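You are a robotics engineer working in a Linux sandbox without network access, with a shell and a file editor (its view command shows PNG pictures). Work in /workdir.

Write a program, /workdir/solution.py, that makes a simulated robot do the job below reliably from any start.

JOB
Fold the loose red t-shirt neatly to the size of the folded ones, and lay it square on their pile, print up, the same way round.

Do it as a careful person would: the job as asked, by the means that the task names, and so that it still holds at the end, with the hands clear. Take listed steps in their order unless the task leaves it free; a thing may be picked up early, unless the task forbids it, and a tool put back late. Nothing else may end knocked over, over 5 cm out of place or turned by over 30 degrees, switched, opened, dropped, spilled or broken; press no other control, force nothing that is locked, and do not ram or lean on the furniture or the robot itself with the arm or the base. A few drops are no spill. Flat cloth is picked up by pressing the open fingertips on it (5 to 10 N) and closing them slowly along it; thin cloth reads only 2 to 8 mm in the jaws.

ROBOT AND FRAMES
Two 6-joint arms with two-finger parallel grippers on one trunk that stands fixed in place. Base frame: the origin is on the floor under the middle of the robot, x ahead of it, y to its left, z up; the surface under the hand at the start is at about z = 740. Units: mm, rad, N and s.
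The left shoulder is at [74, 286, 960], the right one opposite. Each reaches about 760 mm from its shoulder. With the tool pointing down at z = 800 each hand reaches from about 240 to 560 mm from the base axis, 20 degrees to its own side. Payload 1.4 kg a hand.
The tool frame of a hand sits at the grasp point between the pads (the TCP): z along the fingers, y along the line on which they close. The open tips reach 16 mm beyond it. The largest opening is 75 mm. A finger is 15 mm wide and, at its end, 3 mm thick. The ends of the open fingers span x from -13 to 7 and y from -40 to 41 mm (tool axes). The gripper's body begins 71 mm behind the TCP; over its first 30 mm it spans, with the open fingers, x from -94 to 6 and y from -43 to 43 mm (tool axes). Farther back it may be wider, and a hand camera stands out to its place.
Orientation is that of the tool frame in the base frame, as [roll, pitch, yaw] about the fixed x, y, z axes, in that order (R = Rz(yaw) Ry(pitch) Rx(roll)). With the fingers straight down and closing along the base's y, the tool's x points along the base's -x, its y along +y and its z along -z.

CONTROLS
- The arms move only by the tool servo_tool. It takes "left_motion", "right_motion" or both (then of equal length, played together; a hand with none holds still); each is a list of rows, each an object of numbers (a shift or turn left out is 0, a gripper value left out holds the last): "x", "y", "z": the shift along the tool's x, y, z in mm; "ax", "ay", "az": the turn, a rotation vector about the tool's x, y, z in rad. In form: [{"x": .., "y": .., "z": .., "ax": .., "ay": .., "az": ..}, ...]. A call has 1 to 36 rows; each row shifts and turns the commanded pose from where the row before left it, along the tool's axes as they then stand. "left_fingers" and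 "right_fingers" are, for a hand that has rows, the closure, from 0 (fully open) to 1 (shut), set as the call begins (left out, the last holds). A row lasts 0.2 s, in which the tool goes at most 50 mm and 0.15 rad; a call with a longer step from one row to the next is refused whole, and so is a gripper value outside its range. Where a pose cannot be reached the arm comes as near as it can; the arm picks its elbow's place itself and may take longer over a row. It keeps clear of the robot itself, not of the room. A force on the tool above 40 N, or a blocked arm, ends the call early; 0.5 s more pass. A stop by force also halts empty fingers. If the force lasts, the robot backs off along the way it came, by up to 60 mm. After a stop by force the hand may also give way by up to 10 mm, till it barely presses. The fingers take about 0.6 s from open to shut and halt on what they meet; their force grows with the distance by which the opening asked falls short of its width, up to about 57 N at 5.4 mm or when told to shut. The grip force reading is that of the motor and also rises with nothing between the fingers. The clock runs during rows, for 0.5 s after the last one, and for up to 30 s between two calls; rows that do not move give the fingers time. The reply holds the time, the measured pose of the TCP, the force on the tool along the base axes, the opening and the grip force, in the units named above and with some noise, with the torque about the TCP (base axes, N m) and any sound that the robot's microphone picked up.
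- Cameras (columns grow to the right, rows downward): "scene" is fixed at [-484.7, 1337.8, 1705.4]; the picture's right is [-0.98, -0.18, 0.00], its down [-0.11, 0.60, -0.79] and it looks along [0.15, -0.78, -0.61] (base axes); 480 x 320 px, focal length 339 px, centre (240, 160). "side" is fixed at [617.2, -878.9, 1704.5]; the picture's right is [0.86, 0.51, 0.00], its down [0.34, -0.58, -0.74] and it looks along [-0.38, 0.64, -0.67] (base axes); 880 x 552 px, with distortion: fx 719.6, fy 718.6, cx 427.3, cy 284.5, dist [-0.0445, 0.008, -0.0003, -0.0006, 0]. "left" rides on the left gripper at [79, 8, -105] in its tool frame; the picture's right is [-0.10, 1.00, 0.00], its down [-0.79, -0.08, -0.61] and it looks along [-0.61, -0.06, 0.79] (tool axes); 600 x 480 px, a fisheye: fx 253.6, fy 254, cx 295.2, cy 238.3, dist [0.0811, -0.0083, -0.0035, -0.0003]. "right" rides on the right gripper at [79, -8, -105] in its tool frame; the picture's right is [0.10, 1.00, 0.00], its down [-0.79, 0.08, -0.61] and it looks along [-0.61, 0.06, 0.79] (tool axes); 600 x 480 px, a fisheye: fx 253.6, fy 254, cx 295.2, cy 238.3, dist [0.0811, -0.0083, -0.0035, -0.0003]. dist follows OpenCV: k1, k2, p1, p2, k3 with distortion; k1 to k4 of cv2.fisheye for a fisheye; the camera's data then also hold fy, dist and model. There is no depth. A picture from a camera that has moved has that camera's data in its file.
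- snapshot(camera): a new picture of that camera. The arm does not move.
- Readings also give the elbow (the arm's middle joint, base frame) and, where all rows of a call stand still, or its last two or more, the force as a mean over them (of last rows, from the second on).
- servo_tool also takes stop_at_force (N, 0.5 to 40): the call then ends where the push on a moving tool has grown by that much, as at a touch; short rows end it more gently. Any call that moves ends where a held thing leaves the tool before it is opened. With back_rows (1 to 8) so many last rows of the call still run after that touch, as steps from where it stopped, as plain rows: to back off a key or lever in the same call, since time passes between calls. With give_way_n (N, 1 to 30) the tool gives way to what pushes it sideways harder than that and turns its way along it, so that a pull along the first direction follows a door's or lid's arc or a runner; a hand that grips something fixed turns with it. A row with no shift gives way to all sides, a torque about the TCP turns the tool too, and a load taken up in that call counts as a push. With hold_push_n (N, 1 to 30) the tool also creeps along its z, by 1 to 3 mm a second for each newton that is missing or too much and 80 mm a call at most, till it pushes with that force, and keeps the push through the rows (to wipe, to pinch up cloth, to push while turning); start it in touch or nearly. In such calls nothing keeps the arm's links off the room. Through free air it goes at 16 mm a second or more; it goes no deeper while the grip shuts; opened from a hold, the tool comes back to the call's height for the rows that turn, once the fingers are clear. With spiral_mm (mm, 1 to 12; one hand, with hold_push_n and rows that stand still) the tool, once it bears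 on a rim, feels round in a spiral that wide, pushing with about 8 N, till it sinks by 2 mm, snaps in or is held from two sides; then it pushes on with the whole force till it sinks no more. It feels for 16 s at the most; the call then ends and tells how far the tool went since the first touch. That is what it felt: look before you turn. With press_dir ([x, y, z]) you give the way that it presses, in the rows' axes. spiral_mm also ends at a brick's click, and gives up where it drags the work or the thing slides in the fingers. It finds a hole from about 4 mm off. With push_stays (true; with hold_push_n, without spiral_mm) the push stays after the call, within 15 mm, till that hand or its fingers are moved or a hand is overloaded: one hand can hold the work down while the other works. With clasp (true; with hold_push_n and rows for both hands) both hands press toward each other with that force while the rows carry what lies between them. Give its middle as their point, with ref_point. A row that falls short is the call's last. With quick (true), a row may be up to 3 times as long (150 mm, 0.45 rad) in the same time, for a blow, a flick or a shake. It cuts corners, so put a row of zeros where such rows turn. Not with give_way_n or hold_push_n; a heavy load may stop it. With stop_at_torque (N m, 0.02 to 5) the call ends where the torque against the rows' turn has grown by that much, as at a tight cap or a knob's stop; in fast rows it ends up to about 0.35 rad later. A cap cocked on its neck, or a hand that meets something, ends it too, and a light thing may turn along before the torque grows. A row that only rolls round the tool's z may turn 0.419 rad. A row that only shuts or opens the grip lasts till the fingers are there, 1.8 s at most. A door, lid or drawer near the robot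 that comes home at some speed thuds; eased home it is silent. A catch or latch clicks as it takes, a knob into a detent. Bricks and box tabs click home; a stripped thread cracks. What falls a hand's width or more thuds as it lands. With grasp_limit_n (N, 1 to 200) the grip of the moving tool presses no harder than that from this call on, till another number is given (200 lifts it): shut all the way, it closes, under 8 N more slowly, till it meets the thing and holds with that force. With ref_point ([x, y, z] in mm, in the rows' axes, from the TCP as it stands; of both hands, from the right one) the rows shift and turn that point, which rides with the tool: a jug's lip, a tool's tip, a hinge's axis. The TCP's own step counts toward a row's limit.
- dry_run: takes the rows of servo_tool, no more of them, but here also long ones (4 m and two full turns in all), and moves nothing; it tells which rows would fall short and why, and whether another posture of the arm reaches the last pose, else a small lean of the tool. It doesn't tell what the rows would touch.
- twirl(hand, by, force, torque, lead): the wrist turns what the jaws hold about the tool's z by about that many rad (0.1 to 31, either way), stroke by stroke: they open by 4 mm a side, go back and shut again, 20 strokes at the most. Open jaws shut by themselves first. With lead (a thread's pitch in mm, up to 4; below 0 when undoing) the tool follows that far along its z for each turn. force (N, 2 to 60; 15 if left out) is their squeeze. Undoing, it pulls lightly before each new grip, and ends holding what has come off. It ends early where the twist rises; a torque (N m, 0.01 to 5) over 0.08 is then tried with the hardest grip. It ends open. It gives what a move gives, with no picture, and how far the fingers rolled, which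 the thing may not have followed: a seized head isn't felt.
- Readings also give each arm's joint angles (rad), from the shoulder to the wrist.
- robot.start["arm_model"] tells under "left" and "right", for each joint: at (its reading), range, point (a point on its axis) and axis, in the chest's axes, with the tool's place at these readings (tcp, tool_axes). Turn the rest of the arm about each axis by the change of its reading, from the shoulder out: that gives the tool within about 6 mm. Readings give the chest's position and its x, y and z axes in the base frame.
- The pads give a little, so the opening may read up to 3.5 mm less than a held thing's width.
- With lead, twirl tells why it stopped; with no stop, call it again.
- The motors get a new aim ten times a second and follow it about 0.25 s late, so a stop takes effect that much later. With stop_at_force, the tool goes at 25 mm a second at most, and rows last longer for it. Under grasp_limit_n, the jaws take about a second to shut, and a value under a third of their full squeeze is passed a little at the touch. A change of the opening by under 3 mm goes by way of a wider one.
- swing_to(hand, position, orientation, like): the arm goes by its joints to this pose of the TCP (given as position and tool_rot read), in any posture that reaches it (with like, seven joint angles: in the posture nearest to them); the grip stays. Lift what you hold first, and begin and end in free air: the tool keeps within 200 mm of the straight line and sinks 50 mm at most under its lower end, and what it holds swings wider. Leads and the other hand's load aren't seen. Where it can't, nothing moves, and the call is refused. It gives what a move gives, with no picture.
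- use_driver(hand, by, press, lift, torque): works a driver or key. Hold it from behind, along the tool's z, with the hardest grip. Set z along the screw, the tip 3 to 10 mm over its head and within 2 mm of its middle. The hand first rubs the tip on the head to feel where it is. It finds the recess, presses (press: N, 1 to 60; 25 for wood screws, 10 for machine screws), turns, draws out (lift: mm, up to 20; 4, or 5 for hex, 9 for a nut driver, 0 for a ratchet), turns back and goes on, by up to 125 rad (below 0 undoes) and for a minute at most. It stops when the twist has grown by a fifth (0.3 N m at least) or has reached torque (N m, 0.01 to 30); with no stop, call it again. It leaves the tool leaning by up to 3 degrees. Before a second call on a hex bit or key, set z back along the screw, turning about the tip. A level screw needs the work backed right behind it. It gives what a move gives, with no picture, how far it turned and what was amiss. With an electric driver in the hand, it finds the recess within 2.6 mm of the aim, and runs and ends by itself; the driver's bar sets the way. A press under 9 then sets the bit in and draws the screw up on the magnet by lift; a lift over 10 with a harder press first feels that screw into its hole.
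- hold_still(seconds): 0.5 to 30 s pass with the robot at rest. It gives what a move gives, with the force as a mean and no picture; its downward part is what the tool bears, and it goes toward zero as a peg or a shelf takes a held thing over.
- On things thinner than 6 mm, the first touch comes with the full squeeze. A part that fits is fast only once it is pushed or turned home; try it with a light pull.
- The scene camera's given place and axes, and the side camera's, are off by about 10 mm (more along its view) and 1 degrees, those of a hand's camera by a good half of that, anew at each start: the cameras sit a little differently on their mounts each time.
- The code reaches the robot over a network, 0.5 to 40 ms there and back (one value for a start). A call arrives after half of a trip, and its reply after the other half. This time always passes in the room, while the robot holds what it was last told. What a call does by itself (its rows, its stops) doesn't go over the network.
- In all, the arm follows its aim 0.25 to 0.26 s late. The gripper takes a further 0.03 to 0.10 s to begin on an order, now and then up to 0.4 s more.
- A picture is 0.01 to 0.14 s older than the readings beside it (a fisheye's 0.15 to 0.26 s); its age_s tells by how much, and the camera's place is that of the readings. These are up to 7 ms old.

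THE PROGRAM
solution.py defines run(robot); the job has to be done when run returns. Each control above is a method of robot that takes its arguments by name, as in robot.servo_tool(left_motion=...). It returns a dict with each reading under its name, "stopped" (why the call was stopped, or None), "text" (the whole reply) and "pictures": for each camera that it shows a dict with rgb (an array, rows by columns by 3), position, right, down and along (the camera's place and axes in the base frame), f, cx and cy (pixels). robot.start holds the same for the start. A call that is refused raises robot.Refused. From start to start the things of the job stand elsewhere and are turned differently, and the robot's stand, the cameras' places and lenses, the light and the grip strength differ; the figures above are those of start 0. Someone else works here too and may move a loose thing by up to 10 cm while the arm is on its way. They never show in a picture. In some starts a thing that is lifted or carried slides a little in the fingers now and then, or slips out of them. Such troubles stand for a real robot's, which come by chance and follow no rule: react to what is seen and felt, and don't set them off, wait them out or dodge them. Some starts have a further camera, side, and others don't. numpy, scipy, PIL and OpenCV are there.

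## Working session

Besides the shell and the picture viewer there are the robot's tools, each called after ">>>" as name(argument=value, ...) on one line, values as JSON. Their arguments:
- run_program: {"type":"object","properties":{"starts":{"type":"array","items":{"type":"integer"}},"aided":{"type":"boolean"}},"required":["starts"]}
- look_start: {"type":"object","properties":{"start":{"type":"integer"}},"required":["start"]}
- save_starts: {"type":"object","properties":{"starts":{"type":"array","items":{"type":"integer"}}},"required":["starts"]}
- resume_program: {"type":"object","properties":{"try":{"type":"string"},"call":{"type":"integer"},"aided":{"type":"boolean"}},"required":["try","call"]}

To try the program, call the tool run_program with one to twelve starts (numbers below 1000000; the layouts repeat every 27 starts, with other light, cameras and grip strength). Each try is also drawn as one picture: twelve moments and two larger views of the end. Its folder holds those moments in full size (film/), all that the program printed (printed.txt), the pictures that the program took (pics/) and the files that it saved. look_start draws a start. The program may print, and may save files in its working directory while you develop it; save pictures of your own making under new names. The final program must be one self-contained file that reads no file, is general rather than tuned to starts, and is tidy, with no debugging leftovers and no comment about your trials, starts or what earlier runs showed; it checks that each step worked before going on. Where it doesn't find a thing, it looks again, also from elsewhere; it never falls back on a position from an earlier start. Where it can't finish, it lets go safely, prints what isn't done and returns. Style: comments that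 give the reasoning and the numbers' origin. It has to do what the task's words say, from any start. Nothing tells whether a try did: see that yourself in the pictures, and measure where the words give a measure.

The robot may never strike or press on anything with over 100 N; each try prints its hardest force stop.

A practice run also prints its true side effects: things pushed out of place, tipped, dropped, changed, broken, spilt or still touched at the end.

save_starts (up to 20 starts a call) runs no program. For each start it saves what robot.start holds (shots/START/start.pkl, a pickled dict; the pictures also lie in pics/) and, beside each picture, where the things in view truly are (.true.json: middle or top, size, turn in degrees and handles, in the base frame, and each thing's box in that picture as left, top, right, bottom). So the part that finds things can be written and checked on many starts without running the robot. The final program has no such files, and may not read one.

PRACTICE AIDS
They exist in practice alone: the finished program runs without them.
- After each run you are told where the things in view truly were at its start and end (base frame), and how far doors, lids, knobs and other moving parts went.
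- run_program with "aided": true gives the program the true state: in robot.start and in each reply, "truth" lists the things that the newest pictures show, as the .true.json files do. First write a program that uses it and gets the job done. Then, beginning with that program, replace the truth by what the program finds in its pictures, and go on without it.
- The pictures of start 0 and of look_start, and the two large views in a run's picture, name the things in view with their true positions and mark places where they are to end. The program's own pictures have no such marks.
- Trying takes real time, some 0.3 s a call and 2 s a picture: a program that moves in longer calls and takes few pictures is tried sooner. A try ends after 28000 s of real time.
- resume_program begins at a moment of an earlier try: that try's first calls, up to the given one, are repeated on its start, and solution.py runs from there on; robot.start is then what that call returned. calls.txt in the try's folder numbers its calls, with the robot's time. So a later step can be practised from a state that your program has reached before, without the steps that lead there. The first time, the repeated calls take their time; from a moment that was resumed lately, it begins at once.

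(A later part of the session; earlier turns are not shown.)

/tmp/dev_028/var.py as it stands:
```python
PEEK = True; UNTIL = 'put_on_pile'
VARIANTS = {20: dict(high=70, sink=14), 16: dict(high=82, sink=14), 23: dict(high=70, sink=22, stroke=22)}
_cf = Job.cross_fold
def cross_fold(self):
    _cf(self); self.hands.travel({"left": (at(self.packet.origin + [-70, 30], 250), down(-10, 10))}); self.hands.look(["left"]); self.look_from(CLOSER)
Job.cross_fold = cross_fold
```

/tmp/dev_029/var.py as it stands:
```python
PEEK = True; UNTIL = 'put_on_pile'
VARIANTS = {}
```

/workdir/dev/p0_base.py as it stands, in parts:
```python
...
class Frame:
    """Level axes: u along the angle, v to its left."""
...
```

```bash
cd /workdir && cat dev/p2_motion.py dev/p3_shapes.py dev/p5_run.py; cat dev/mk.py dev/dbg.py dev/final.sh dev/pats.py
```

```text
# ---------------------------------------------------------------- moving the hands

class Trouble(Exception):
    """A step did not work."""


class Hands:
    """Moves of both arms. A pose is (point between the fingers' ends, tool axes), as they truly stand."""

    HOVER = 14.0        # height over the cloth's support from which a hand feels its way down
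    TRAVEL = 75.0       # height of the fingertips on the way; the tape gun is 58 mm high
    SQUEEZE = 25        # N; holds the shirt's weight many times over

    def __init__(self, robot):
        self.robot, self.reading = robot, dict(robot.start)
        chest = np.array(robot.start["chest position"])
        self.arms = {hand: Arm(robot.start["arm_model"][hand], chest) for hand in HANDS}
        self.sent, self.aim = {}, {}        # the commanded pose as the robot reckons it, and in truth
        for hand in HANDS:
            self.adopt(hand, self.read(hand))

    def angles(self, hand):
        return np.array(self.reading[hand + "_joint angles"])[self.arms[hand].used]

    def read(self, hand):
        return np.array(self.reading[hand + "_position"], float), Rotation.from_euler("xyz", self.reading[hand + "_tool_rot"]).as_matrix()

    def corrected(self, hand, pose):
        shift, rotation = self.arms[hand].correction(self.angles(hand))
        return pose[0] + shift + rotation @ pose[1] @ TIP, rotation @ pose[1]

    def tip(self, hand):
        return self.corrected(hand, self.read(hand))[0]

    def holds(self, hand):
        """Shut jaws read under 1 mm when empty."""
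        return 1.0 < self.reading[hand + "_finger_gap"] < 20

    def adopt(self, hand, sent):
        self.sent[hand], self.aim[hand] = sent, self.corrected(hand, sent)

    def believe(self, hand, tip):
        """Take the command to stand at this point: pressing moves it by an amount that is not told."""
        self.adopt(hand, (self.sent[hand][0] + tip - self.aim[hand][0], self.sent[hand][1]))

    def servo(self, rows, gap, options):
        arguments = dict(options)
        for hand in rows:
            arguments[hand + "_motion"] = [dict(zip(("x", "y", "z", "ax", "ay", "az"), map(float, row))) for row in rows[hand]]
            opening = gap.get(hand) if isinstance(gap, dict) else gap
            if opening is not None:
                arguments[hand + "_fingers"] = float(1 - opening / OPEN)
        try:
            self.reading.update(self.robot.servo_tool(**arguments))
            moving = any(np.any(rows[hand]) for hand in rows)
            why = self.reading["stopped"] or (moving and "out of reach" in self.reading["text"] and "out of reach")
        except self.robot.Refused as refusal:
            why = str(refusal)
        if why:
            for hand in rows:
                self.adopt(hand, self.read(hand))
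            raise Trouble("a move was cut short: %s" % why)

    def stay(self, hands, rows=1, gap=None, **options):
        self.servo({hand: np.zeros((rows, 6)) for hand in hands}, gap, options)

    def commands(self, hand, path):
        """The poses to command for a path: leaned outward where reach asks for it, with the arm's errors undone."""
        arm, index = self.arms[hand], np.arange(len(path))
        leans, poses = np.zeros(len(path)), path
        for _ in range(2):      # the joints' limits hold for the poses as read, which the first round finds
            leans += [arm.lean_needed(tip, R) for tip, R in poses]
            leans = (leans - 4 * np.abs(index - index[:, None])).max(1)     # eased in and out over the neighbours
            q, poses = self.angles(hand), []
            for (tip, R), degrees in zip(path, leans):
                R = lean(R, tip[:2] - arm.base, degrees)
                q = arm.angles(tip - R @ TIP, R, q)
                shift, rotation = arm.correction(q)
                poses.append((tip - shift + (rotation.T @ R - R) @ TIP, arm.within_roll(tip, rotation.T @ R)))
        return [self.sent[hand]] + [(tip - R @ TIP, R) for tip, R in poses]

    def follow(self, paths, gap=None, step=46.0, **options):
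        """Take the hands along their paths, in step with each other, at most step mm a row."""
        count = max(len(path) for path in paths.values())
        paths = {hand: self.commands(hand, path + path[-1:] * (count - len(path))) for hand, path in paths.items()}
        cost = np.max([[max(np.linalg.norm(b[0] - a[0]) / step, np.linalg.norm(turn_of(a[1].T @ b[1])) / 0.14, 1e-3)
                        for a, b in zip(path, path[1:])] for path in paths.values()], 0)
        total = np.r_[0, np.cumsum(cost)]
        marks = np.interp(np.linspace(0, total[-1], int(np.ceil(total[-1])) + 1)[1:], total, np.arange(count + 1))
        for first in range(0, len(marks), 36):
            rows = {hand: [] for hand in paths}
            for hand, path in paths.items():
                for mark in marks[first:first + 36]:
                    i = min(int(mark), count - 1)
                    (p0, R0), (p1, R1) = self.sent[hand], blend(path[i], path[i + 1], mark - i)
                    rows[hand].append(np.r_[R0.T @ (p1 - p0), turn_of(R0.T @ R1)])
                    self.sent[hand] = p1, R1
            self.servo(rows, gap, options)
        for hand in paths:
            self.adopt(hand, self.sent[hand])

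    def move(self, goals, **options):
        """Straight moves through a list of poses for each hand; axes left out stay as they are."""
        paths = {}
        for hand, poses in goals.items():
            paths[hand], last = [], self.aim[hand]
            for tip, R in poses:
                pose = np.array(tip, float), last[1] if R is None else R
                paths[hand] += [blend(last, pose, t) for t in (0.25, 0.5, 0.75, 1.0)]
                last = pose
        self.follow(paths, **options)

    def travel(self, goals, gap=None, clear=0.0):
        """Go to poses by way of a height that clears everything on the table."""
        level = TABLE + clear + self.TRAVEL
        raised = lambda tip: np.r_[tip[:2], max(tip[2], level)]
        self.move({hand: [(raised(self.aim[hand][0]), None), (raised(tip), R), (tip, R)] for hand, (tip, R) in goals.items()}, gap=gap)

    def settle(self, goals, within=2.5):
        """Joint friction leaves a hand some millimetres off: command the rest."""
        for _ in range(3):
            misses = {hand: tip - self.tip(hand) for hand, tip in goals.items()}
            if max(np.abs(miss * [1, 1, 0.6]).max() for miss in misses.values()) < within:
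                break
            self.follow({hand: [(self.aim[hand][0] + 0.85 * miss, self.aim[hand][1])] for hand, miss in misses.items()})

    def upright(self, hand, xy, yaw):
        """The steepest tool that reaches a spot with both fingertips level, closing as nearly across yaw as may be."""
        arm = self.arms[hand]
        outward = bearing(xy - arm.base)
        off = np.clip(wrap(yaw - outward), -110, 110)       # the hand rolls 118 degrees either way
        for share in (1.0, 0.8, 0.6, 0.4, 0.2, 0.0):
            for tilt in range(0, 42 if share < 0.5 else 26, 2):
                R = down(outward + off * share, tilt if abs(off * share) < 90 else -tilt)
                if not any(arm.lean_needed(at(xy, z), R) for z in (-15, 30)):
                    return R
        raise Trouble("the %s hand does not reach %s" % (hand, np.round(xy)))

    def touch(self, spots, gap, force, height=0.0):
        """Set the fingertips down on spots (hand: point, axes) and press."""
        self.travel({hand: (at(xy, height + self.HOVER + 3), R) for hand, (xy, R) in spots.items()}, gap, height)
        self.settle({hand: at(xy, height + self.HOVER) for hand, (xy, R) in spots.items()})
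        self.stay(spots, 8, hold_push_n=force)

    def lift_off(self, hands, by):
        """End a press and rise; the command then lies about 10 mm under the cloth."""
        for hand in hands:
            self.believe(hand, np.r_[self.aim[hand][0][:2], self.tip(hand)[2] - 10])
        self.move({hand: [(self.aim[hand][0] + UP * (by + 10), None)] for hand in hands}, step=25)
        for hand in hands:
            self.believe(hand, self.tip(hand) + UP * 3)

    def pinch(self, spots, gap, force=5, height=0.0):
        """Pinch up the cloth at spots. Returns the hands that hold nothing."""
        self.touch(spots, gap, force, height)
        self.stay(spots, gap=0, hold_push_n=force, grasp_limit_n=self.SQUEEZE)
        self.lift_off(spots, 12)
        return [hand for hand in spots if not self.holds(hand)]

    def wipe(self, track, force, stops=(0.2, 0.55, 1.0), step=20.0):
        """Slide pressing hands along track(t), t from 0 to 1, making up at each stop what they lag."""
        lead = {hand: self.aim[hand][0][:2] - xy for hand, (xy, R) in track(0.0).items()}
        lag = {hand: xy - self.tip(hand)[:2] for hand, (xy, R) in track(0.0).items()}
        for t0, t1 in zip((0.0,) + stops, stops):
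            paths = {hand: [] for hand in lead}
            for share in np.linspace(0, 1, 6)[1:]:
                for hand, (xy, R) in track(t0 + (t1 - t0) * share).items():
                    paths[hand].append((np.r_[xy + lead[hand] + lag[hand] * min(1, 2 * share), self.aim[hand][0][2]], R))
            self.follow(paths, step=step, hold_push_n=force)
            for hand, (xy, R) in track(t1).items():
                lead[hand], lag[hand] = lead[hand] + lag[hand], xy - self.tip(hand)[:2]

    def look(self, hands=HANDS):
        time.sleep(0.4)     # a picture is up to 0.26 s old, and the arm has to be at rest in it
        views = []
        for hand in hands:
            self.reading.update(self.robot.snapshot(camera=hand))
            views.append(View(hand, self.arms[hand], self.reading["pictures"][hand], self.reading))
        return views


# ---------------------------------------------------------------- shapes

# Half the outline of the flat shirt in mm, measured in pictures of it: u runs from the hem to
# the neck, where it is 0. Neck, collar tip, shoulder, cuff's top and bottom, armpit, hem corner.
HALF = np.array([(1, 0), (4, 30), (15, 54), (2, 72), (-11, 100), (-30, 150), (-52, 200), (-88, 265),
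                 (-181, 210), (-171, 175), (-420, 175)], float)
CUFF, ARMPIT, HEM = HALF[7], HALF[9], HALF[10]
PATTERN, PATTERN_NORMALS = densify(np.vstack([HALF, HALF[:0:-1] * [1, -1]]))


def align(points, normals, model, model_normals, frame, gates):
    """Move a frame till a model outline, given in it, lies on observed outline points.

    Returns the frame and how many millimetres of the model's outline are matched."""
    for gate in gates:
        tree = cKDTree(np.c_[frame.local(points), 1.2 * gate * normals @ np.array([frame.u, frame.v]).T])
        distance, nearest = tree.query(np.c_[model, 1.2 * gate * model_normals], distance_upper_bound=gate)
        i = np.nonzero(np.isfinite(distance))[0]
        if len(i) < 12:
            return frame, 0.0
        p, n = model[i], model_normals[i]
        middle = p.mean(0)
        miss = ((frame.local(points[nearest[i]]) - p) * n).sum(1)
        J = np.c_[n, (p - middle)[:, 0] * n[:, 1] - (p - middle)[:, 1] * n[:, 0]]
        weight = 1 / (1 + (4 * miss / gate)**2)
        du, dv, angle = np.linalg.solve(J.T * weight @ J + np.diag([0.3, 0.3, 1000]), J.T @ (weight * miss))
        frame = Frame(Frame(frame(*(middle + [du, dv])), frame.angle + np.degrees(angle))(*-middle), frame.angle + np.degrees(angle))
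    return frame, 3.0 * np.sum(np.abs(miss) < 5)


def fit_shirt(patch, frame, part=lambda u, v: u < np.inf, gates=(60, 45, 35, 25, 18, 12, 10, 10)):
    """The frame of the pattern, or of a part of it, that lies best on a patch's outline."""
    use = part(*PATTERN.T)
    return align(patch.points[patch.seen], patch.normals[patch.seen], PATTERN[use], PATTERN_NORMALS[use], frame, gates)


def find_shirt(patch):
    """The pattern's frame, whichever way the shirt lies: folded-over parts simply find no match."""
    guesses = (Frame(patch.centre - heading(angle) * HEM[0] * 0.45, angle) for angle in range(0, 360, 20))
    return max((fit_shirt(patch, guess) for guess in guesses), key=lambda fit: fit[1])


def drift(old, new, spot, count):
    """How far the count outline points nearest to a spot have shifted between two looks; None if they differ."""
    near = np.nonzero(new.seen)[0]
    near = near[np.argsort(np.linalg.norm(new.points[near] - spot, axis=1))[:count]]
    frame, matched = align(old.points, old.normals, new.points[near] - spot, new.normals[near], Frame(spot, 0), (40, 28, 20, 14, 10))
    return spot - frame.origin if matched > max(60, 1.5 * len(near)) else None


def line_through(points, outward):
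    """A frame on the straight line through most of the points, its u across the line, near the bearing outward."""
    if len(points) < 10:
        raise Trouble("an edge of the shirt is not to be seen")
    out = Frame(points.mean(0), outward)
    u, v = out.local(points).T
    weight = 1.0 * (u > np.percentile(u, 80) - 60)
    for _ in range(8):
        slope, offset = np.polyfit(v, u, 1, w=weight)
        weight = 1 / np.hypot(1, (u - offset - slope * v) / 2)
    return Frame(out(offset, 0), outward - np.degrees(np.arctan(slope)))


def straight_edge(patch, frame, side, span):
    """The line of the outline that faces side (u, v), within a span across that way."""
    outward, across = frame.angle + bearing(side), frame.local(patch.points) @ np.abs(side[::-1])
    facing = patch.seen & (patch.normals @ heading(outward) > 0.75)
    return line_through(patch.points[facing & (across > span[0]) & (across < span[1])], outward)


def crossing(a, b):
    """Where two lines meet."""
    return np.linalg.solve([a.u, b.u], [a.u @ a.origin, b.u @ b.origin])


def mirrored(point, line):
    """A point's image in the line through a frame's origin across its u."""
    return point - 2 * line.local(point)[0] * line.u


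def rectangle(patch, toward):
    """Centre frame and size (length, width) of the box round a patch, its u the side nearest to a bearing."""
    def spans(angle):
        return np.percentile(Frame((0, 0), angle).local(patch.points), (4, 96), axis=0)
    angle = min(toward + np.arange(-45, 45, 0.5), key=lambda a: np.prod(np.diff(spans(a), axis=0)))
    low, high = spans(angle)
    return Frame(Frame((0, 0), angle)(*(low + high) / 2), angle), high - low


def patch_near(views, near, height):
    """The red area that covers a spot, or else lies nearest to it."""
    found = patches(views, height)
    if not found:
        raise Trouble("no shirt is to be seen")
    return max(found, key=lambda patch: patch.depth(near))


def packet_in(patch):
    """Frame (u toward the collar) and size of a folded shirt: its print lies toward its fold."""
    if len(patch.print) < 400:      # a quarter of the print's cells
        raise Trouble("the print is not to be seen on top")
    return rectangle(patch, bearing(patch.centre - patch.print.mean(0)))


def arc(start, end, R):
    """Poses that carry an edge over a fold: flatter than a half circle, so that the cloth stays slack."""
    t = np.linspace(0, 1, 11)[1:]
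    along = 0.5 * t + 0.25 * (1 - np.cos(np.pi * t))
    heights = 12 + 8 * t + 0.33 * np.linalg.norm(end - start) * np.abs(np.sin(np.pi * t))**0.8
    return [(at(start + (end - start) * share, height), R) for share, height in zip(along, heights)]


def between(a, b, t, pivot):
    """The frame a share t of the way from a to b, with its point pivot going straight."""
    angle = a.angle + wrap(b.angle - a.angle) * t
    return Frame(Frame(a(*pivot) + (b(*pivot) - a(*pivot)) * t, angle)(*-np.array(pivot)), angle)


def trailing(start, goal):
    """Frames at the corner by which a packet is drawn from start to goal.

    The packet follows like a trailer whose axle lies two thirds along its diagonal,
    so that axle has to run on a curve that begins and ends along the diagonal."""
    diagonal = 43.0
    axle = 160 * heading(diagonal)
    # The more it comes from the side, the shorter the last bend: its underside has to meet the pile's
    # far corner before its fold does. Cloth turns some degrees less than a trailer; the rim turns it on.
    aside = bearing(goal.local(start.origin))
    bend, lag = (np.interp(aside, (63, 80, 96), values) for values in ((0.48, 0.34, 0.17), (-5, -2, 1)))
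    goal = Frame(goal.origin, goal.angle + lag)
    a, d = start(*axle), goal(*axle)
    b = a - 0.12 * np.linalg.norm(d - a) * heading(start.angle + diagonal)
    c = d + bend * np.linalg.norm(d - a) * heading(goal.angle + diagonal)
    t = np.linspace(0, 1, 61)[:, None]**1.5
    points = (1 - t)**3 * a + 3 * t * (1 - t)**2 * b + 3 * t**2 * (1 - t) * c + t**3 * d
    behind = (1 - t)**2 * (a - b) + 2 * t * (1 - t) * (b - c) + t**2 * (c - d)
    return [Frame(Frame(p, bearing(q) - diagonal)(*-axle), bearing(q) - diagonal) for p, q in zip(points, behind)]


def run(robot):
    job = Job(robot)
    steps = (("find the shirt and the pile", job.survey, 3),
             ("fold in the first side", job.first_fold, 4),
             ("fold in the second side", job.second_fold, 4),
             ("fold the shirt across", job.cross_fold, 3),
             ("lay it on the pile", job.put_on_pile, 3),
             ("have it lie square on the pile", job.square_up, 2))
    for done, (_, step, tries) in enumerate(steps):
        reason = job.attempt(step, tries)
        if reason:
            print("Not done: %s (%s)." % (", ".join(name for name, _, _ in steps[done:]), reason))
            return
    print("Done: %s." % job.report)
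# mk.py [run:step ...] : build the development solution, with checkpoints to resume from
import sys,pickle,base64,zlib,os
os.chdir('/workdir'); C=[]
for a in sys.argv[1:]:
    run,step=a.split(':'); step,_,as_=step.partition('='); S=pickle.load(open(f'runs/{run}/log.pkl','rb'))['saved'][step]; C.append((as_ or step,S)); print(run,step,'call',S['n'])
src=''.join(open(f'dev/{f}.py').read() for f in('p0_base','p1_view','p2_motion','p3_shapes','p4_job','dbg','var'))
open('solution.py','w').write(src+'CHECKPOINTS=%r\n'%base64.b64encode(zlib.compress(pickle.dumps(C))))


# ================================================================ development only
import pickle, base64, sys, traceback, zlib
np.set_printoptions(suppress=True, linewidth=200, precision=1)
_T = []
def note(*a):
    if not _T: _T.append(open('trace.txt', 'w'))
    print(*a, file=_T[0]); _T[0].flush()
NECKS={0:(601,24),1:(672,46),2:(650,-153),3:(647,0),4:(649,78),5:(691,38),6:(590,-37),7:(566,-78),8:(624,140),9:(591,68),10:(700,-25),11:(722,11),12:(611,-126),13:(621,103),14:(631,94),15:(629,55),16:(678,95),17:(621,-5),18:(656,71),19:(660,46),20:(645,42),21:(601,62),22:(603,75),23:(769,-117),24:(644,77),25:(695,86),26:(629,97)}
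class Spy:
    def __init__(s, r): s.r = r; s.start = r.start; s.Refused = r.Refused; s.n = 0; s.step = ''; s.truth = {}; s.t0 = time.time(); s.job = None; s.k = 0; s.views = []; s.keep(r.start)
    def keep(s, o):
        for t in o.get('truth', []): s.truth[t['name'] + ('2' if 'folded' in t['name'] and t['centre'][2] < 760 else '')] = t
    def servo_tool(s, **a):
        o = s.r.servo_tool(**a); s.n += 1; s.keep(o); H = s.job.hands; H.reading.update(o)
        f = sys._getframe(1); who = []
        while f and f.f_code.co_name != 'run': who.append(f.f_code.co_name); f = f.f_back
        line = f"{s.n:3d} t={o['clock']:5.1f} r={time.time()-s.t0:4.0f} {'.'.join(w for w in who[::-1] if w not in ('servo','follow','move','attempt','first_fold','wrapped'))}"
        for h in HANDS:
            if h + '_motion' in a:
                line += f" | {h[0]} n{len(a[h+'_motion'])} {(H.tip(h)-[0,0,TABLE]).round().astype(int)} off{(H.read(h)[0]-H.sent[h][0]).round().astype(int)} F{np.round(o[h+'_force']).astype(int)} g{o[h+'_finger_gap']}"
        note(line, o['stopped'] or '', *[l for l in o['text'].split('\n') if 'reach' in l or 'short' in l])
        return o
    def snapshot(s, camera):
        o = s.r.snapshot(camera=camera); s.n += 1; s.keep(o); return o
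    def __getattr__(s, k): return getattr(s.r, k)
def ortho(v, h, X, Y):
    cells = np.stack(np.meshgrid(X, Y, [TABLE + h], indexing='ij'), -1)[:, :, 0]
    px = v.project(cells).astype(np.float32); free = cv2.remap(v.unhidden().astype(np.float32), px, None, cv2.INTER_LINEAR) > .99
    d = np.linalg.norm(cells - v.position, axis=-1)
    return cv2.remap(v.rgb, px, None, cv2.INTER_CUBIC), np.where(free, d / (v.position[2] - TABLE) * d, 1e9)
def record(views, tag):
    s = SPY[0]; s.k += 1
    s.views.append((s.k, s.step, tag, s.n, [dict(v.__dict__, red=None, blue=None, light=None, rgb=cv2.imencode('.png', v.rgb)[1], lens={k: x for k, x in v.lens.items() if k != 'rgb'}, arm=None, error=v.arm.error.copy()) for v in views], dict(s.truth)))
_look = Hands.look
def look(self, hands=HANDS):
    views = _look(self, hands); record(views, 'look'); return views
Hands.look = look
def spy_side():
    s = SPY[0]
    if 'side' in s.cams: s.snapshot('side'); note('    side picture, call', s.n)
def peek(H, hands): H.look(list(hands))
_stay = Hands.stay
def stay(self, hands, rows=1, gap=None, **o):
    if PEEK and gap is not None: peek(self, hands)
    _stay(self, hands, rows, gap, **o)
    if PEEK and gap: peek(self, hands); spy_side()
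Hands.stay = stay
SPY = []; V = {}
def logged(name):
    f = globals()[name]
    def g(*a, **k):
        r = f(*a, **k); who = sys._getframe(1).f_code.co_name
        show = lambda x: '%s %.1f' % (x.origin.round(), x.angle) if isinstance(x, Frame) else ' '.join(map(show, x)) if isinstance(x, tuple) else str(np.round(x, 1)) if x is not None else 'None'
        if who[0] != '<' and who != 'packet_in': note('    %s@%s' % (name, who), show(a[2]) if name == 'drift' else '', show(r))
        return r
    globals()[name] = g
for _n in ('fit_shirt', 'find_shirt', 'drift', 'rectangle', 'packet_in', 'straight_edge', 'calibrate'): logged(_n)
def _init(self, *a): Exception.__init__(self, *a); note('    TROUBLE', *a)
Trouble.__init__ = _init
STEPS = dict(survey=3, first_fold=4, second_fold=4, cross_fold=3, put_on_pile=3, inspect=1)
def state(job):
    pack = lambda x: ('F', x.origin, x.angle) if isinstance(x, Frame) else ('P', x.__dict__) if isinstance(x, Patch) else ('x', x)
    H = job.hands
    return dict(job={k: pack(x) for k, x in job.__dict__.items() if k != 'hands'}, sent=dict(H.sent), aim=dict(H.aim), arms={h: dict(H.arms[h].__dict__) for h in HANDS},
                reading={k: x for k, x in H.reading.items() if k not in ('pictures', 'truth')}, n=SPY[0].n, cams=SPY[0].cams, layout=SPY[0].layout, truth=dict(SPY[0].truth))
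def restore(robot, S):
    job = Job.__new__(Job); H = job.hands = Hands.__new__(Hands); H.robot = robot; H.sent = S['sent']; H.aim = S['aim']; H.reading = S['reading']; H.arms = {}
    for h in HANDS: H.arms[h] = Arm.__new__(Arm); H.arms[h].__dict__.update(S['arms'][h])
    job.back = 800.
    for k, x in S['job'].items():
        if x[0] == 'P': p = Patch.__new__(Patch); p.__dict__.update(x[1])
        setattr(job, k, Frame(*x[1:]) if x[0] == 'F' else p if x[0] == 'P' else x[1])
    return job
SUB = ['bring_near', 'take_shoulder', 'open_hem', 'take_hem', 'turn_over']; saved = {}
def wrap_sub(name):
    f = getattr(Job, name)
    def wrapped(self):
        saved[name] = state(self); note('  --', name, 'after call', SPY[0].n); return f(self)
    wrapped.__name__ = name; setattr(Job, name, wrapped)
for _n in SUB: wrap_sub(_n)
Job.inspect = Job.square_up
def run(robot):
    s = Spy(robot); SPY[:] = [s]; steps = list(STEPS)
    if robot.start.get('clock', 1) > 0.5 or 'arm_model' not in robot.start:
        here = np.r_[robot.start.get('left_position', [0]*3), robot.start.get('right_position', [0]*3)]; now = robot.start.get('clock', 0)
        step, S = min(pickle.loads(zlib.decompress(base64.b64decode(CHECKPOINTS))), key=lambda c: np.abs(np.r_[c[1]['reading']['left_position'], c[1]['reading']['right_position']] - here).sum() + abs(c[1]['reading']['clock'] - now))
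        job = restore(s, S); s.n = S['n']; s.cams = S['cams']; s.layout = S['layout']; s.truth = dict(S['truth'], **s.truth); steps = SUB[SUB.index(step):] + steps[2:] if step in SUB else steps[steps.index(step):]; note('resumed', step, s.layout, list(robot.start), here, S['reading']['left_position'])
    else:
        job = Job(s); s.cams = list(robot.start['pictures']); T = s.truth.get('red t-shirt')
        s.layout = min(NECKS, key=lambda k: np.hypot(*(np.array(NECKS[k]) - T['neck'][:2]))) if T else -1
    s.job = job; V.update(VARIANTS.get(s.layout, {})); note('layout', s.layout, V)
    try:
        for step in steps:
            s.step = step; saved[step] = state(job); note('==', step, 'after call', s.n)
            why = job.attempt(getattr(job, step), STEPS[step]); spy_side()
            if why: print('FAILED', step, repr(why)); note('FAILED', repr(why)); break
            note('   ', {k: (x.origin.round().tolist(), round(x.angle, 1)) if isinstance(x, Frame) else np.round(x, 1).tolist() for k, x in job.__dict__.items() if isinstance(x, (Frame, float, tuple, np.ndarray)) or k == 'misfit' and step == 'survey'})
            T = s.truth.get('red t-shirt')
            if T: note('    TRUTH', *[(k, T.get(k)) for k in ('own_corners', 'neck', 'top_z', 'corners')])
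            if step.replace('turn_over', 'first_fold') == V.get('until', UNTIL): break
        saved['end'] = state(job); print(job.report); note('    result', job.report)
    except Exception:
        print(s.step, traceback.format_exc()[-700:]); note(traceback.format_exc())
        try: job.hands.stay(HANDS, gap=40); job.look_from(CLOSER)
        except Exception: pass
    finally:
        pickle.dump(dict(saved=saved, views=s.views, arms={h: job.hands.arms[h].__dict__ for h in HANDS}), open('log.pkl', 'wb'))
_follow = Hands.follow
def follow(self, paths, gap=None, step=46.0, **o):
    if len(paths.get('right', ())) == 60: note('PATH', [(p - [0, 0, TABLE]).round(1).tolist() for p, _ in paths['right']])
    return _follow(self, paths, gap, step, **o)
Hands.follow = follow
_pat = Job.pat
def pat(self, *a):
    T = SPY[0].truth; S, P = T.get('red t-shirt'), T.get('folded red t-shirt')
    if S and P: f = Frame(P['centre'][:2], P['yaw'] + 90); note('    PAT', np.round(a), 'corners', f.local(np.array(S['corners'])).round().tolist(), 'pile', P['centre'], P['yaw'])
    _pat(self, *a); spy_side()
Job.pat = pat
#!/bin/bash
cd /workdir; cat dev/p0_base.py dev/p1_view.py dev/p2_motion.py dev/p3_shapes.py dev/p4_job.py dev/p5_run.py > solution.py; python3 -m pyflakes solution.py 2>/dev/null; wc -l solution.py
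# pats.py runs... : the stack from above at each look of the last step, in the pile's true frame
import sys; sys.path.insert(0,'/workdir/dev')
from show import *
ims=[]; k=1.25; n=250
for run in sys.argv[1:]:
    L,looks=load(run); ls=[l for l in looks if l[1]=='inspect']; row=[]
    for l in ls[::2][:4]:
        P=l[4]['folded red t-shirt']; f=Frame(P['centre'][:2],P['yaw']+90); g=(n/2-np.arange(n))*k; U,V=np.meshgrid(g,g,indexing='ij'); px=lambda p:tuple(int(round(n/2-c/k)) for c in p[::-1])
        pts=np.dstack([f(U,V),np.full((n,n),792)]); v,w=l[3][0],ls[ls.index(l)+1][3][0]
        a,b=[cv2.remap(x.rgb,x.project(pts).astype(np.float32),None,cv2.INTER_CUBIC)[...,::-1] for x in(v,w)]
        im=np.ascontiguousarray(np.where((V>0)[...,None],a,b)); cv2.rectangle(im,px((114.5,94.5)),px((-114.5,-94.5)),(0,255,255),1); cv2.putText(im,run[:3]+'/'+run[9:],(4,12),0,0.4,(255,255,255),1); ims.append(im)
sheet(ims,5,'/workdir/view/a.png')
```

```bash
cd /workdir && cp /tmp/var0.py dev/var.py && cat >> dev/var.py <<'E'
_tr = trailing
def trailing(start, goal): return _tr(start, Frame(goal.origin + 6 * goal.u + 20 * goal.v, goal.angle + 9))
E
cat dev/var.py; python3 dev/mk.py 033_start38:put_on_pile
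```

```text
PEEK = False; UNTIL = 'inspect'
VARIANTS = {}
_tr = trailing
def trailing(start, goal): return _tr(start, Frame(goal.origin + 6 * goal.u + 20 * goal.v, goal.angle + 9))
033_start38 put_on_pile call 142
```

>>> resume_program(try="033_start38", call=142, aided=true)

```text
start 38: the program ran to its end; ended at 275 s after 60 calls; force stops 0; side effects: none; picture: runs/042_start38/film.png
truly, at the start (base frame, mm): red t-shirt middle [535.0, 58.0, 744.0], its own corners (two of the hem, then the upper outer ends) [[394.0, 291.0, 756.0], [483.0, -28.0, 749.0], [568.0, -207.0, 743.0], [611.0, 82.0, 749.0]], the middle of its top edge [723.0, 11.0, 742.0], 82% lying open; red tape gun middle [455.0, 486.0, 769.0], turned 0.0 degrees
truly, at the end (base frame, mm): red t-shirt middle [587.0, -337.0, 787.0], its own corners (two of the hem, then the upper outer ends) [[691.0, -297.0, 789.0], [692.0, -349.0, 797.0], [614.0, -282.0, 791.0], [625.0, -369.0, 791.0]], the middle of its top edge [688.0, -325.0, 795.0], 26% lying open; folded red t-shirt middle [600.0, -383.0, 771.0], turned -98.0 degrees; folded red t-shirt middle [600.0, -382.0, 750.0], turned -101.0 degrees; red tape gun middle [455.0, 486.0, 769.0], turned 0.0 degrees
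FAILED inspect Trouble('the shirt measures 222 x 209 mm on a pile of 223 x 190 mm, is turned by 12 degrees and reaches 24 mm beyond the pile')
the shirt measures 222 x 209 mm on a pile of 223 x 190 mm, is turned by 12 degrees and reaches 24 mm beyond the pile
```

```bash
cd /workdir; sed -n '/== inspect/,$p' runs/042_start38/trace.txt | cut -c1-220; python3 dev/pats.py 042_start38
```

```text
== inspect after call 159
160 t=209.7 r= 286 square_up.look_down.travel | r n16 [ 581 -336  248] off[-9 -5 -7] F[-3  0 -1] g75.0 
162 t=214.3 r= 295 square_up.look_down.travel | r n18 [ 581 -370  252] off[-6 -4 -3] F[-3  2  0] g75.0 
    PAT [47.  1. 36.] corners [[-93.0, -66.0], [95.0, -46.0], [70.0, 128.0], [-121.0, 106.0]] pile [584.0, -349.0, 771.0] -104.0
164 t=217.3 r= 305 square_up.pat.pat.travel | r n9 [ 658 -214   26] off[-9 -6 -2] F[-4 -1  1] g55.0 
165 t=218.0 r= 315 square_up.pat.pat.settle | r n1 [ 667 -210   25] off[-7 -7  2] F[-4 -1  1] g55.0 
166 t=219.9 r= 351 square_up.pat.pat | r n7 [ 660 -247   23] off[-1  8  0] F[2 2 2] g55.0 
167 t=220.7 r= 363 square_up.pat.pat.settle | r n1 [ 656 -257   23] off[2 9 3] F[2 2 3] g54.9 
168 t=221.4 r= 374 square_up.pat.pat.settle | r n1 [ 656 -257   24] off[ 4 12  7] F[4 3 2] g54.9 
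169 t=222.1 r= 386 square_up.pat.pat.settle | r n1 [ 656 -257   24] off[ 7 14 11] F[3 3 5] g54.9 
170 t=223.3 r= 405 square_up.pat.pat | r n3 [ 655 -249   21] off[-2 -6  4] F[-2 -1  1] g55.0 
    side picture, call 171
172 t=228.5 r= 435 square_up.look_down.travel | r n23 [ 586 -337  241] off[ -4  -6 -14] F[-1  0  0] g75.0 
174 t=233.1 r= 444 square_up.look_down.travel | r n18 [ 583 -371  253] off[-5 -5 -2] F[1 0 0] g75.0 
    PAT [-22.  -1.  33.] corners [[-121.0, 111.0], [-92.0, -66.0], [106.0, -23.0], [72.0, 133.0]] pile [580.0, -392.0, 771.0] -99.0
176 t=235.8 r= 450 square_up.pat.pat.travel | r n8 [ 514 -495   30] off[-4 -4  2] F[0 1 0] g55.2 
177 t=236.6 r= 451 square_up.pat.pat.settle | r n1 [ 514 -493   19] off[-8 -6 -1] F[0 0 1] g55.2 
178 t=237.3 r= 453 square_up.pat.pat.settle | r n1 [ 516 -490   16] off[-10  -5  -5] F[ 2 -1  0] g55.2 
179 t=239.2 r= 486 square_up.pat.pat | r n7 [ 528 -447    8] off[-11 -11 -13] F[ 3 -4  0] g55.2 
180 t=240.0 r= 501 square_up.pat.pat.settle | r n1 [ 527 -440   11] off[-14  -8 -20] F[ 1 -1  0] g55.2 
181 t=240.8 r= 516 square_up.pat.pat.settle | r n1 [ 532 -441   23] off[-13  -8 -16] F[-3  1 -1] g55.2 
182 t=242.0 r= 528 square_up.pat.pat | r n3 [ 529 -465   35] off[-8 -4 -8] F[1 1 0] g55.2 
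    side picture, call 183
184 t=247.0 r= 538 square_up.look_down.travel | r n22 [ 582 -337  240] off[ -8  -7 -15] F[-1  0  0] g75.0 
186 t=251.7 r= 547 square_up.look_down.travel | r n18 [ 580 -371  252] off[-7 -5 -3] F[2 0 0] g75.0 
    PAT [16.  1. 27.] corners [[-93.0, -61.0], [104.0, -20.0], [71.0, 126.0], [-124.0, 116.0]] pile [598.0, -355.0, 771.0] -105.0
188 t=254.5 r= 557 square_up.pat.pat.travel | r n8 [ 625 -214   22] off[-10  -5  -6] F[-3  0  1] g55.0 
189 t=255.2 r= 568 square_up.pat.pat.settle | r n1 [ 634 -211   24] off[-10  -6  -3] F[-1  0  0] g55.0 
190 t=256.9 r= 599 square_up.pat.pat | r n6 [ 624 -243   16] off[ -8   4 -10] F[1 1 1] g55.0 
191 t=257.7 r= 613 square_up.pat.pat.settle | r n1 [ 622 -252   17] off[ -9   3 -12] F[ 2  1 -1] g55.0 
192 t=258.8 r= 628 square_up.pat.pat | r n3 [ 634 -231   34] off[-5 -5 -1] F[0 0 0] g55.0 
    side picture, call 193
194 t=264.1 r= 638 square_up.look_down.travel | r n23 [ 586 -337  242] off[ -4  -6 -13] F[4 0 1] g75.0 
196 t=268.8 r= 648 square_up.look_down.travel | r n18 [ 581 -372  253] off[-6 -6 -2] F[0 0 0] g75.0 
    packet_in@square_up  [ 594. -365.] -2.9 [222.3 209. ]
    TROUBLE the shirt measures 222 x 209 mm on a pile of 223 x 190 mm, is turned by 12 degrees and reaches 24 mm beyond the pile
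198 t=270.1 r= 653 let_go.stay.stay | l n1 [376 220 298] off[-4  0 -2] F[0 0 0] g29.5 
199 t=273.4 r= 657 let_go.stay.stay | r n1 [ 579 -372  251] off[-8 -5 -4] F[-2  0  0] g30.0 
200 t=274.3 r= 658 let_go | l n2 [377 290 297] off[-3  0 -2] F[0 0 0] g29.5 
201 t=275.4 r= 660 let_go | r n2 [ 577 -442  250] off[-10  -5  -4] F[1 0 1] g30.0 
    side picture, call 202
FAILED Trouble('the shirt measures 222 x 209 mm on a pile of 223 x 190 mm, is turned by 12 degrees and reaches 24 mm beyond the pile')
    result the shirt measures 222 x 209 mm on a pile of 223 x 190 mm, is turned by 12 degrees and reaches 24 mm beyond the pile
```

View /workdir/view/a.png

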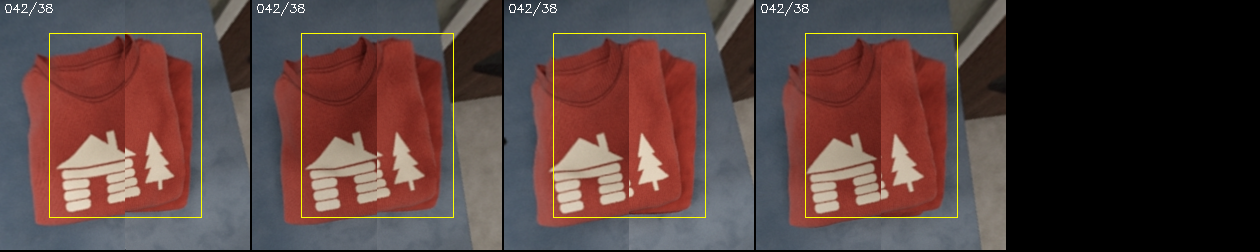

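```bash
cd /workdir && cat dev/ttrans.py; python3 dev/ttrans.py '03[3-9]|04' ; cat dev/fin.py dev/top.py; python3 dev/lay.py
```

```text
import sys,glob,re; sys.path.insert(0,'/workdir/dev')
from show import *
np.set_printoptions(suppress=True,precision=0,linewidth=220)
def fr(T,toward):
    c=np.array(T['corners'])[:,:2]; m=c.mean(0); l=Frame(m,toward).local(c); o=np.argsort(np.arctan2(l[:,1],l[:,0])); c=c[o]  # near right, far right, far left, near left
    return Frame(m,bearing((c[1]-c[0])+(c[2]-c[3]))),c,bearing(c[3]-c[0])-90
for f in sorted(glob.glob('/workdir/runs/0[3-9]*/log.pkl')):
    run=f.split('/')[-2]; L=pickle.load(open(f,'rb')); S=L['saved']
    if 'inspect' not in S or 'put_on_pile' not in S or (len(sys.argv)>1 and not re.search(sys.argv[1],run)): continue
    t=open(f[:-7]+'trace.txt').read().split('== put_on_pile')[1].split('== inspect')[0]
    tips=[(l.split()[-1] if 0 else l,np.array(re.search(r'\| r n\d+ \[(.*?)\]',l).group(1).split(),float)) for l in t.split('\n') if '| r n' in l]
    g0=[p for l,p in tips if 'pinch.pinch.stay' in l][-1]; g1=[p for l,p in tips if 'put_on_pile.stay' in l][-1]
    seen=[l for l in t.split('\n') if 'packet_in@put' in l][-1].split('put_on_pile')[1]; sv=[float(x) for x in re.findall(r'-?[\d.]+',seen)]
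    T0=S['put_on_pile']['truth']; T1=L['views'][-1][5]; P=T0['folded red t-shirt']; pf=Frame(P['centre'][:2],P['yaw']+90); P1=T1['folded red t-shirt']
    a,ca,fa=fr(T0['red t-shirt'],0); b,cb,fb=fr(T1['red t-shirt'],pf.angle); sp=Frame(*S['inspect']['job']['pile'][1:])
    print(run[:3]+'/'+run[9:],'pile',np.array(P['centre'][:2]),'%3.0f'%pf.angle,'moved %2.0f'%np.linalg.norm(np.array(P1['centre'])-P['centre']),'seen',pf.local(sp.origin),'%4.1f'%(sp.angle-pf.angle),'| pk',a.origin,'%4.1f fold %4.1f seen %4.1f'%(a.angle,fa,sv[2]),a.local(np.array(sv[:2])),'grip',a.local(g0),'->',b.local(g1),'| end',pf.local(b.origin),'side %4.1f fold %4.1f'%(wrap(b.angle-pf.angle),wrap(fb-pf.angle)),'g',pf.local(g1))
033/28 pile [ 442. -420.]  -7 moved  0 seen [-3. -0.] -0.6 | pk [564.  16.]  7.6 fold  7.9 seen 10.5 [4. 6.] grip [-76. -61.] -> [-86. -68.] | end [ 9. -7.] side -7.4 fold -5.7 g [-85. -63.]
033/30 pile [ 434. -334.]  -8 moved  0 seen [-5. -3.] -1.5 | pk [570.  22.]  8.9 fold 11.8 seen  9.3 [-3.  1.] grip [-79. -63.] -> [-94. -68.] | end [12. -6.] side -5.3 fold -4.8 g [-88. -65.]
033/32 pile [ 459. -414.]  16 moved  0 seen [-2.  0.]  0.2 | pk [582.  15.]  6.1 fold  4.9 seen  3.9 [ 4. -0.] grip [-74. -59.] -> [-77. -62.] | end [-8. -1.] side  0.7 fold  2.7 g [-84. -64.]
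033/34 pile [ 399. -470.]  -4 moved  0 seen [-5. -4.] -0.6 | pk [578.   5.]  6.7 fold 11.9 seen  7.1 [-2.  4.] grip [-73. -65.] -> [-90. -69.] | end [-1.  7.] side  2.4 fold  5.3 g [-88. -65.]
033/38 pile [ 584. -349.] -14 moved 33 seen [-4. -0.] -0.5 | pk [606.  40.]  5.3 fold  5.2 seen  7.5 [ 3. -1.] grip [-80. -66.] -> [-88. -73.] | end [ 15. -12.] side -11.8 fold -10.1 g [-86. -66.]
033/51 pile [ 444. -360.]  16 moved  0 seen [-5. -3.]  0.1 | pk [600.  12.]  6.5 fold  7.6 seen  7.3 [-0. -2.] grip [-70. -68.] -> [-80. -79.] | end [-6. 17.] side  1.9 fold  3.0 g [-84. -64.]
# fin.py runs... : the true end state in the pile's frame
import sys; sys.path.insert(0,'/workdir/dev')
from show import *
np.set_printoptions(suppress=True,precision=0,linewidth=200)
for run in sys.argv[1:]:
    L=pickle.load(open(f'/workdir/runs/{run}/log.pkl','rb')); T=L['views'][-1][5]; P=T['folded red t-shirt']; S=T['red t-shirt']; f=Frame(P['centre'][:2],P['yaw']+90)
    c=f.local(np.array(S['corners'])); J=L['saved'].get('end',{}).get('job',{})
    print(run,'corners',c[np.argsort(np.arctan2(c[:,1],c[:,0]))].round().tolist(),'neck',f.local(np.array(S['neck'])),'own',f.local(np.array(S['own_corners'])).round().tolist(),'top',S['top_z'],'middle',f.local(np.array(S['centre'])))
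# top.py runs... : pile before, and stack after, from above in the pile's true frame (1 px = 0.7 mm), with the true box
import sys; sys.path.insert(0,'/workdir/dev')
from show import *
ims=[]; k=0.75; n=400
for run in sys.argv[1:]:
    L,looks=load(run); T=L['views'][-1][5]; P=T['folded red t-shirt']; S=T['red t-shirt']; f=Frame(P['centre'][:2],P['yaw']+90)
    g=(n/2-np.arange(n))*k; U,V=np.meshgrid(g,g,indexing='ij'); xy=f(U,V); px=lambda p:tuple(int(round(n/2-c/k)) for c in p[::-1])
    for step,h,idx in (('put_on_pile',38,[0]),('inspect',54,[0,1])):
        for i in idx:
            v=[l for l in looks if l[1]==step][i][3][0]
            q=v.project(np.dstack([xy,np.full((n,n),740+h)])).astype(np.float32); im=cv2.remap(v.rgb,q,None,cv2.INTER_CUBIC)[...,::-1].copy()
            cv2.rectangle(im,px((114.5,94.5)),px((-114.5,-94.5)),(0,255,255),1)
            if step=='inspect':
                for c in S['corners']: cv2.circle(im,px(f.local(np.array(c))),3,(0,255,0),1)
                cv2.circle(im,px(f.local(np.array(S['neck']))),3,(255,255,0),1)
            ims.append(im)
sheet(ims,3,'/workdir/view/a.png')
0 neck [601  24] 13 Lhem [154  95] Rhem [ 230 -236] cuffL [432  79] [430 206] pile [400.0, -462.0] -73.0 gun [355.0, 385.0] side
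1 neck [672  46] 2 Lhem [246 202] Rhem [ 258 -138] cuffL [517 133] [539 258] pile [442.0, -420.0] -97.0 gun [406.0, 435.0] side
2 neck [ 650 -153] -25 Lhem [341 179] Rhem [ 197 -129] cuffL [551  -5] [627  96] pile [389.0, -515.0] -81.0 gun [406.0, 335.0] side
3 neck [647   0] -29 Lhem [361 352] Rhem [197  54] cuffL [558 154] [641 250] pile [434.0, -334.0] -98.0 gun [406.0, 485.0] side
4 neck [649  78] -17 Lhem [298 364] Rhem [198  40] cuffL [531 211] [593 322] pile [390.0, -307.0] -80.0 gun [405.0, 535.0] side
5 neck [691  38] -6 Lhem [293 254] Rhem [255 -84] cuffL [551 147] [591 267] pile [459.0, -414.0] -74.0 gun [0, 0] side
6 neck [590 -37] -7 Lhem [194 182] Rhem [ 153 -155] cuffL [451  73] [491 193] pile [350.0, -386.0] -93.0 gun [406.0, 435.0] side
7 neck [566 -78] -17 Lhem [213 205] Rhem [ 115 -121] cuffL [447  54] [508 165] pile [399.0, -470.0] -94.0 gun [356.0, 385.0] side
8 neck [624 140] -6 Lhem [223 350] Rhem [189  12] cuffL [482 246] [520 367] pile [364.0, -326.0] -91.0 gun [405.0, 535.0] side
9 neck [591  68] 0 Lhem [171 238] Rhem [ 171 -102] cuffL [439 160] [465 284] pile [426.0, -397.0] -85.0 gun [356.0, 435.0] side
10 neck [700 -25] 4 Lhem [269 113] Rhem [ 294 -226] cuffL [542  55] [558 181] pile [394.0, -468.0] -80.0 gun [406.0, 385.0] side
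11 neck [722  11] -17 Lhem [373 299] Rhem [271 -25] cuffL [605 145] [667 255] pile [0, 0] None gun [455.0, 486.0] side
12 neck [ 611 -126] -26 Lhem [307 211] Rhem [159 -95] cuffL [514  23] [592 124] pile [317.0, -488.0] -91.0 gun [356.0, 335.0] side
13 neck [621 103] 6 Lhem [186 228] Rhem [ 222 -111] cuffL [461 178] [473 304] pile [338.0, -342.0] -90.0 gun [356.0, 485.0] side
14 neck [631  94] 13 Lhem [184 166] Rhem [ 260 -166] cuffL [463 149] [460 276] pile [396.0, -399.0] -95.0 gun [356.0, 435.0] side
15 neck [629  55] 4 Lhem [198 193] Rhem [ 223 -146] cuffL [471 135] [488 261] pile [362.0, -412.0] -84.0 gun [406.0, 435.0] side
16 neck [678  95] -19 Lhem [334 390] Rhem [225  68] cuffL [563 231] [627 340] pile [427.0, -305.0] -96.0 gun [405.0, 535.0] side
17 neck [621  -5] -22 Lhem [294 309] Rhem [168  -7] cuffL [514 137] [584 243] pile [432.0, -341.0] -102.0 gun [356.0, 485.0] side
18 neck [656  71] 12 Lhem [209 150] Rhem [ 280 -183] cuffL [488 129] [487 256] pile [478.0, -382.0] -98.0 gun [405.0, 435.0] side
19 neck [660  46] -20 Lhem [324 350] Rhem [207  30] cuffL [549 185] [616 292] pile [467.0, -352.0] -101.0 gun [406.0, 485.0] side
20 neck [645  42] -6 Lhem [244 253] Rhem [210 -86] cuffL [503 148] [541 269] pile [513.0, -401.0] -90.0 gun [405.0, 435.0] side
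21 neck [601  62] -6 Lhem [201 274] Rhem [166 -64] cuffL [459 169] [498 290] pile [362.0, -294.0] -78.0 gun [405.0, 535.0] side
22 neck [603  75] -9 Lhem [216 310] Rhem [161 -25] cuffL [468 191] [513 309] pile [425.0, -365.0] -74.0 gun [406.0, 485.0] side
23 neck [ 769 -117] -8 Lhem [377 111] Rhem [ 329 -226] cuffL [631  -4] [675 115] pile [412.0, -532.0] -85.0 gun [456.0, 335.0] side
24 neck [644  77] -7 Lhem [248 297] Rhem [207 -41] cuffL [505 187] [545 307] pile [444.0, -360.0] -74.0 gun [455.0, 486.0] side
25 neck [695  86] -2 Lhem [281 269] Rhem [270 -71] cuffL [546 182] [576 306] pile [441.0, -385.0] -90.0 gun [456.0, 485.0] side
26 neck [629  97] -20 Lhem [291 399] Rhem [176  79] cuffL [517 235] [583 343] pile [405.0, -317.0] -85.0 gun [0, 0] sideTraceback (most recent call last):
  File "/workdir/dev/ttrans.py", line 12, in <module>
    g0=[p for l,p in tips if 'pinch.pinch.stay' in l][-1]; g1=[p for l,p in tips if 'put_on_pile.stay' in l][-1]
                                                              ~~~~~~~~~~~~~~~~~~~~~~~~~~~~~~~~~~~~~~~~~~~~~~^^^^
IndexError: list index out of range
```

```bash
cd /workdir && python3 dev/top.py 037_start4 037_start14 037_start17 037_start19 037_start22 033_start39 033_start40 033_start44 033_start51 041_start38; python3 dev/fin.py 037_start4 037_start14 037_start17 037_start19 037_start22 033_start39 033_start40 033_start44 033_start51 041_start38
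```

```text
037_start4 corners [[-108.0, -83.0], [101.0, -102.0], [98.0, 83.0], [-114.0, 85.0]] neck [109.   1.] own [[64.0, 12.0], [63.0, -33.0], [54.0, 37.0], [27.0, -53.0]] top 816.0 middle [-8. -5.]
037_start14 corners [[-99.0, -89.0], [105.0, -121.0], [99.0, 73.0], [-83.0, 92.0]] neck [120. -24.] own [[90.0, 24.0], [77.0, -40.0], [77.0, 19.0], [41.0, -45.0]] top 824.0 middle [  6. -15.]
037_start17 corners [[-103.0, -77.0], [106.0, -85.0], [75.0, 126.0], [-120.0, 91.0]] neck [108.  12.] own [[54.0, 47.0], [61.0, 8.0], [45.0, 58.0], [59.0, 0.0]] top 815.0 middle [-10.  13.]
037_start19 corners [[-103.0, -81.0], [88.0, -97.0], [88.0, 93.0], [-105.0, 90.0]] neck [102.  -1.] own [[84.0, 23.0], [88.0, -21.0], [34.0, 51.0], [-19.0, -4.0]] top 819.0 middle [-10.   3.]
037_start22 corners [[-108.0, -89.0], [95.0, -91.0], [75.0, 108.0], [-119.0, 94.0]] neck [99.  5.] own [[75.0, 63.0], [72.0, -24.0], [24.0, 55.0], [19.0, -31.0]] top 812.0 middle [-15.   5.]
033_start39 corners [[319.0, 486.0], [94.0, 168.0], [-11.0, 685.0], [-64.0, 342.0]] neck [288. 367.] own [[-1.0, 687.0], [45.0, 360.0], [107.0, 171.0], [186.0, 451.0]] top 759.0 middle [108. 438.]
033_start40 corners [[305.0, 306.0], [297.0, 467.0], [-88.0, 466.0], [-117.0, 315.0]] neck [-109.  394.] own [[294.0, 395.0], [295.0, 368.0], [-35.0, 447.0], [-47.0, 333.0]] top 788.0 middle [ 74. 383.]
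033_start44 corners [[142.0, 358.0], [102.0, 527.0], [-265.0, 427.0], [-270.0, 260.0]] neck [-271.  351.] own [[112.0, 493.0], [115.0, 412.0], [-234.0, 396.0], [-188.0, 330.0]] top 784.0 middle [-98. 376.]
033_start51 corners [[-103.0, -75.0], [97.0, -66.0], [91.0, 108.0], [-112.0, 103.0]] neck [78. 22.] own [[88.0, 39.0], [95.0, -1.0], [-5.0, 85.0], [-74.0, -1.0]] top 830.0 middle [-22.  20.]
041_start38 corners [[-101.0, -88.0], [89.0, -99.0], [93.0, 93.0], [-102.0, 84.0]] neck [94.  2.] own [[93.0, 35.0], [93.0, -23.0], [22.0, 53.0], [24.0, -38.0]] top 816.0 middle [-9. -1.]Traceback (most recent call last):
  File "/workdir/dev/top.py", line 10, in <module>
    v=[l for l in looks if l[1]==step][i][3][0]
      ~~~~~~~~~~~~~~~~~~~~~~~~~~~~~~~~^^^
IndexError: list index out of range
```

View /workdir/view/a.png

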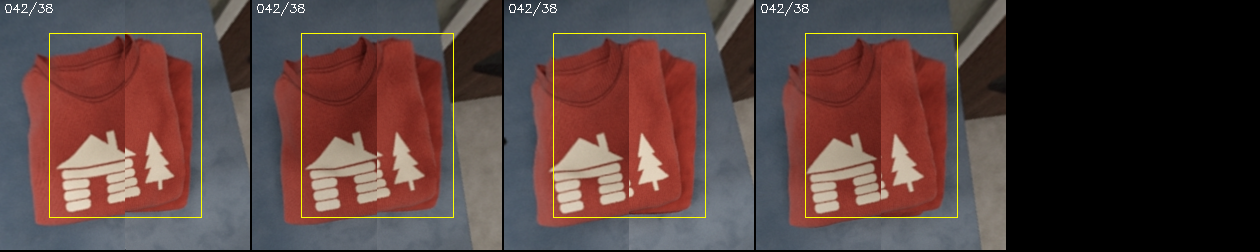

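```bash
cd /workdir && python3 dev/ttrans.py '03[67]|041' 2>&1 | tail; python3 dev/pats.py 037_start4 037_start14 037_start17 037_start19 037_start22 033_start28 033_start30 033_start32 033_start34 033_start51
```

```text
Traceback (most recent call last):
  File "/workdir/dev/ttrans.py", line 12, in <module>
    g0=[p for l,p in tips if 'pinch.pinch.stay' in l][-1]; g1=[p for l,p in tips if 'put_on_pile.stay' in l][-1]
                                                              ~~~~~~~~~~~~~~~~~~~~~~~~~~~~~~~~~~~~~~~~~~~~~~^^^^
IndexError: list index out of range
```

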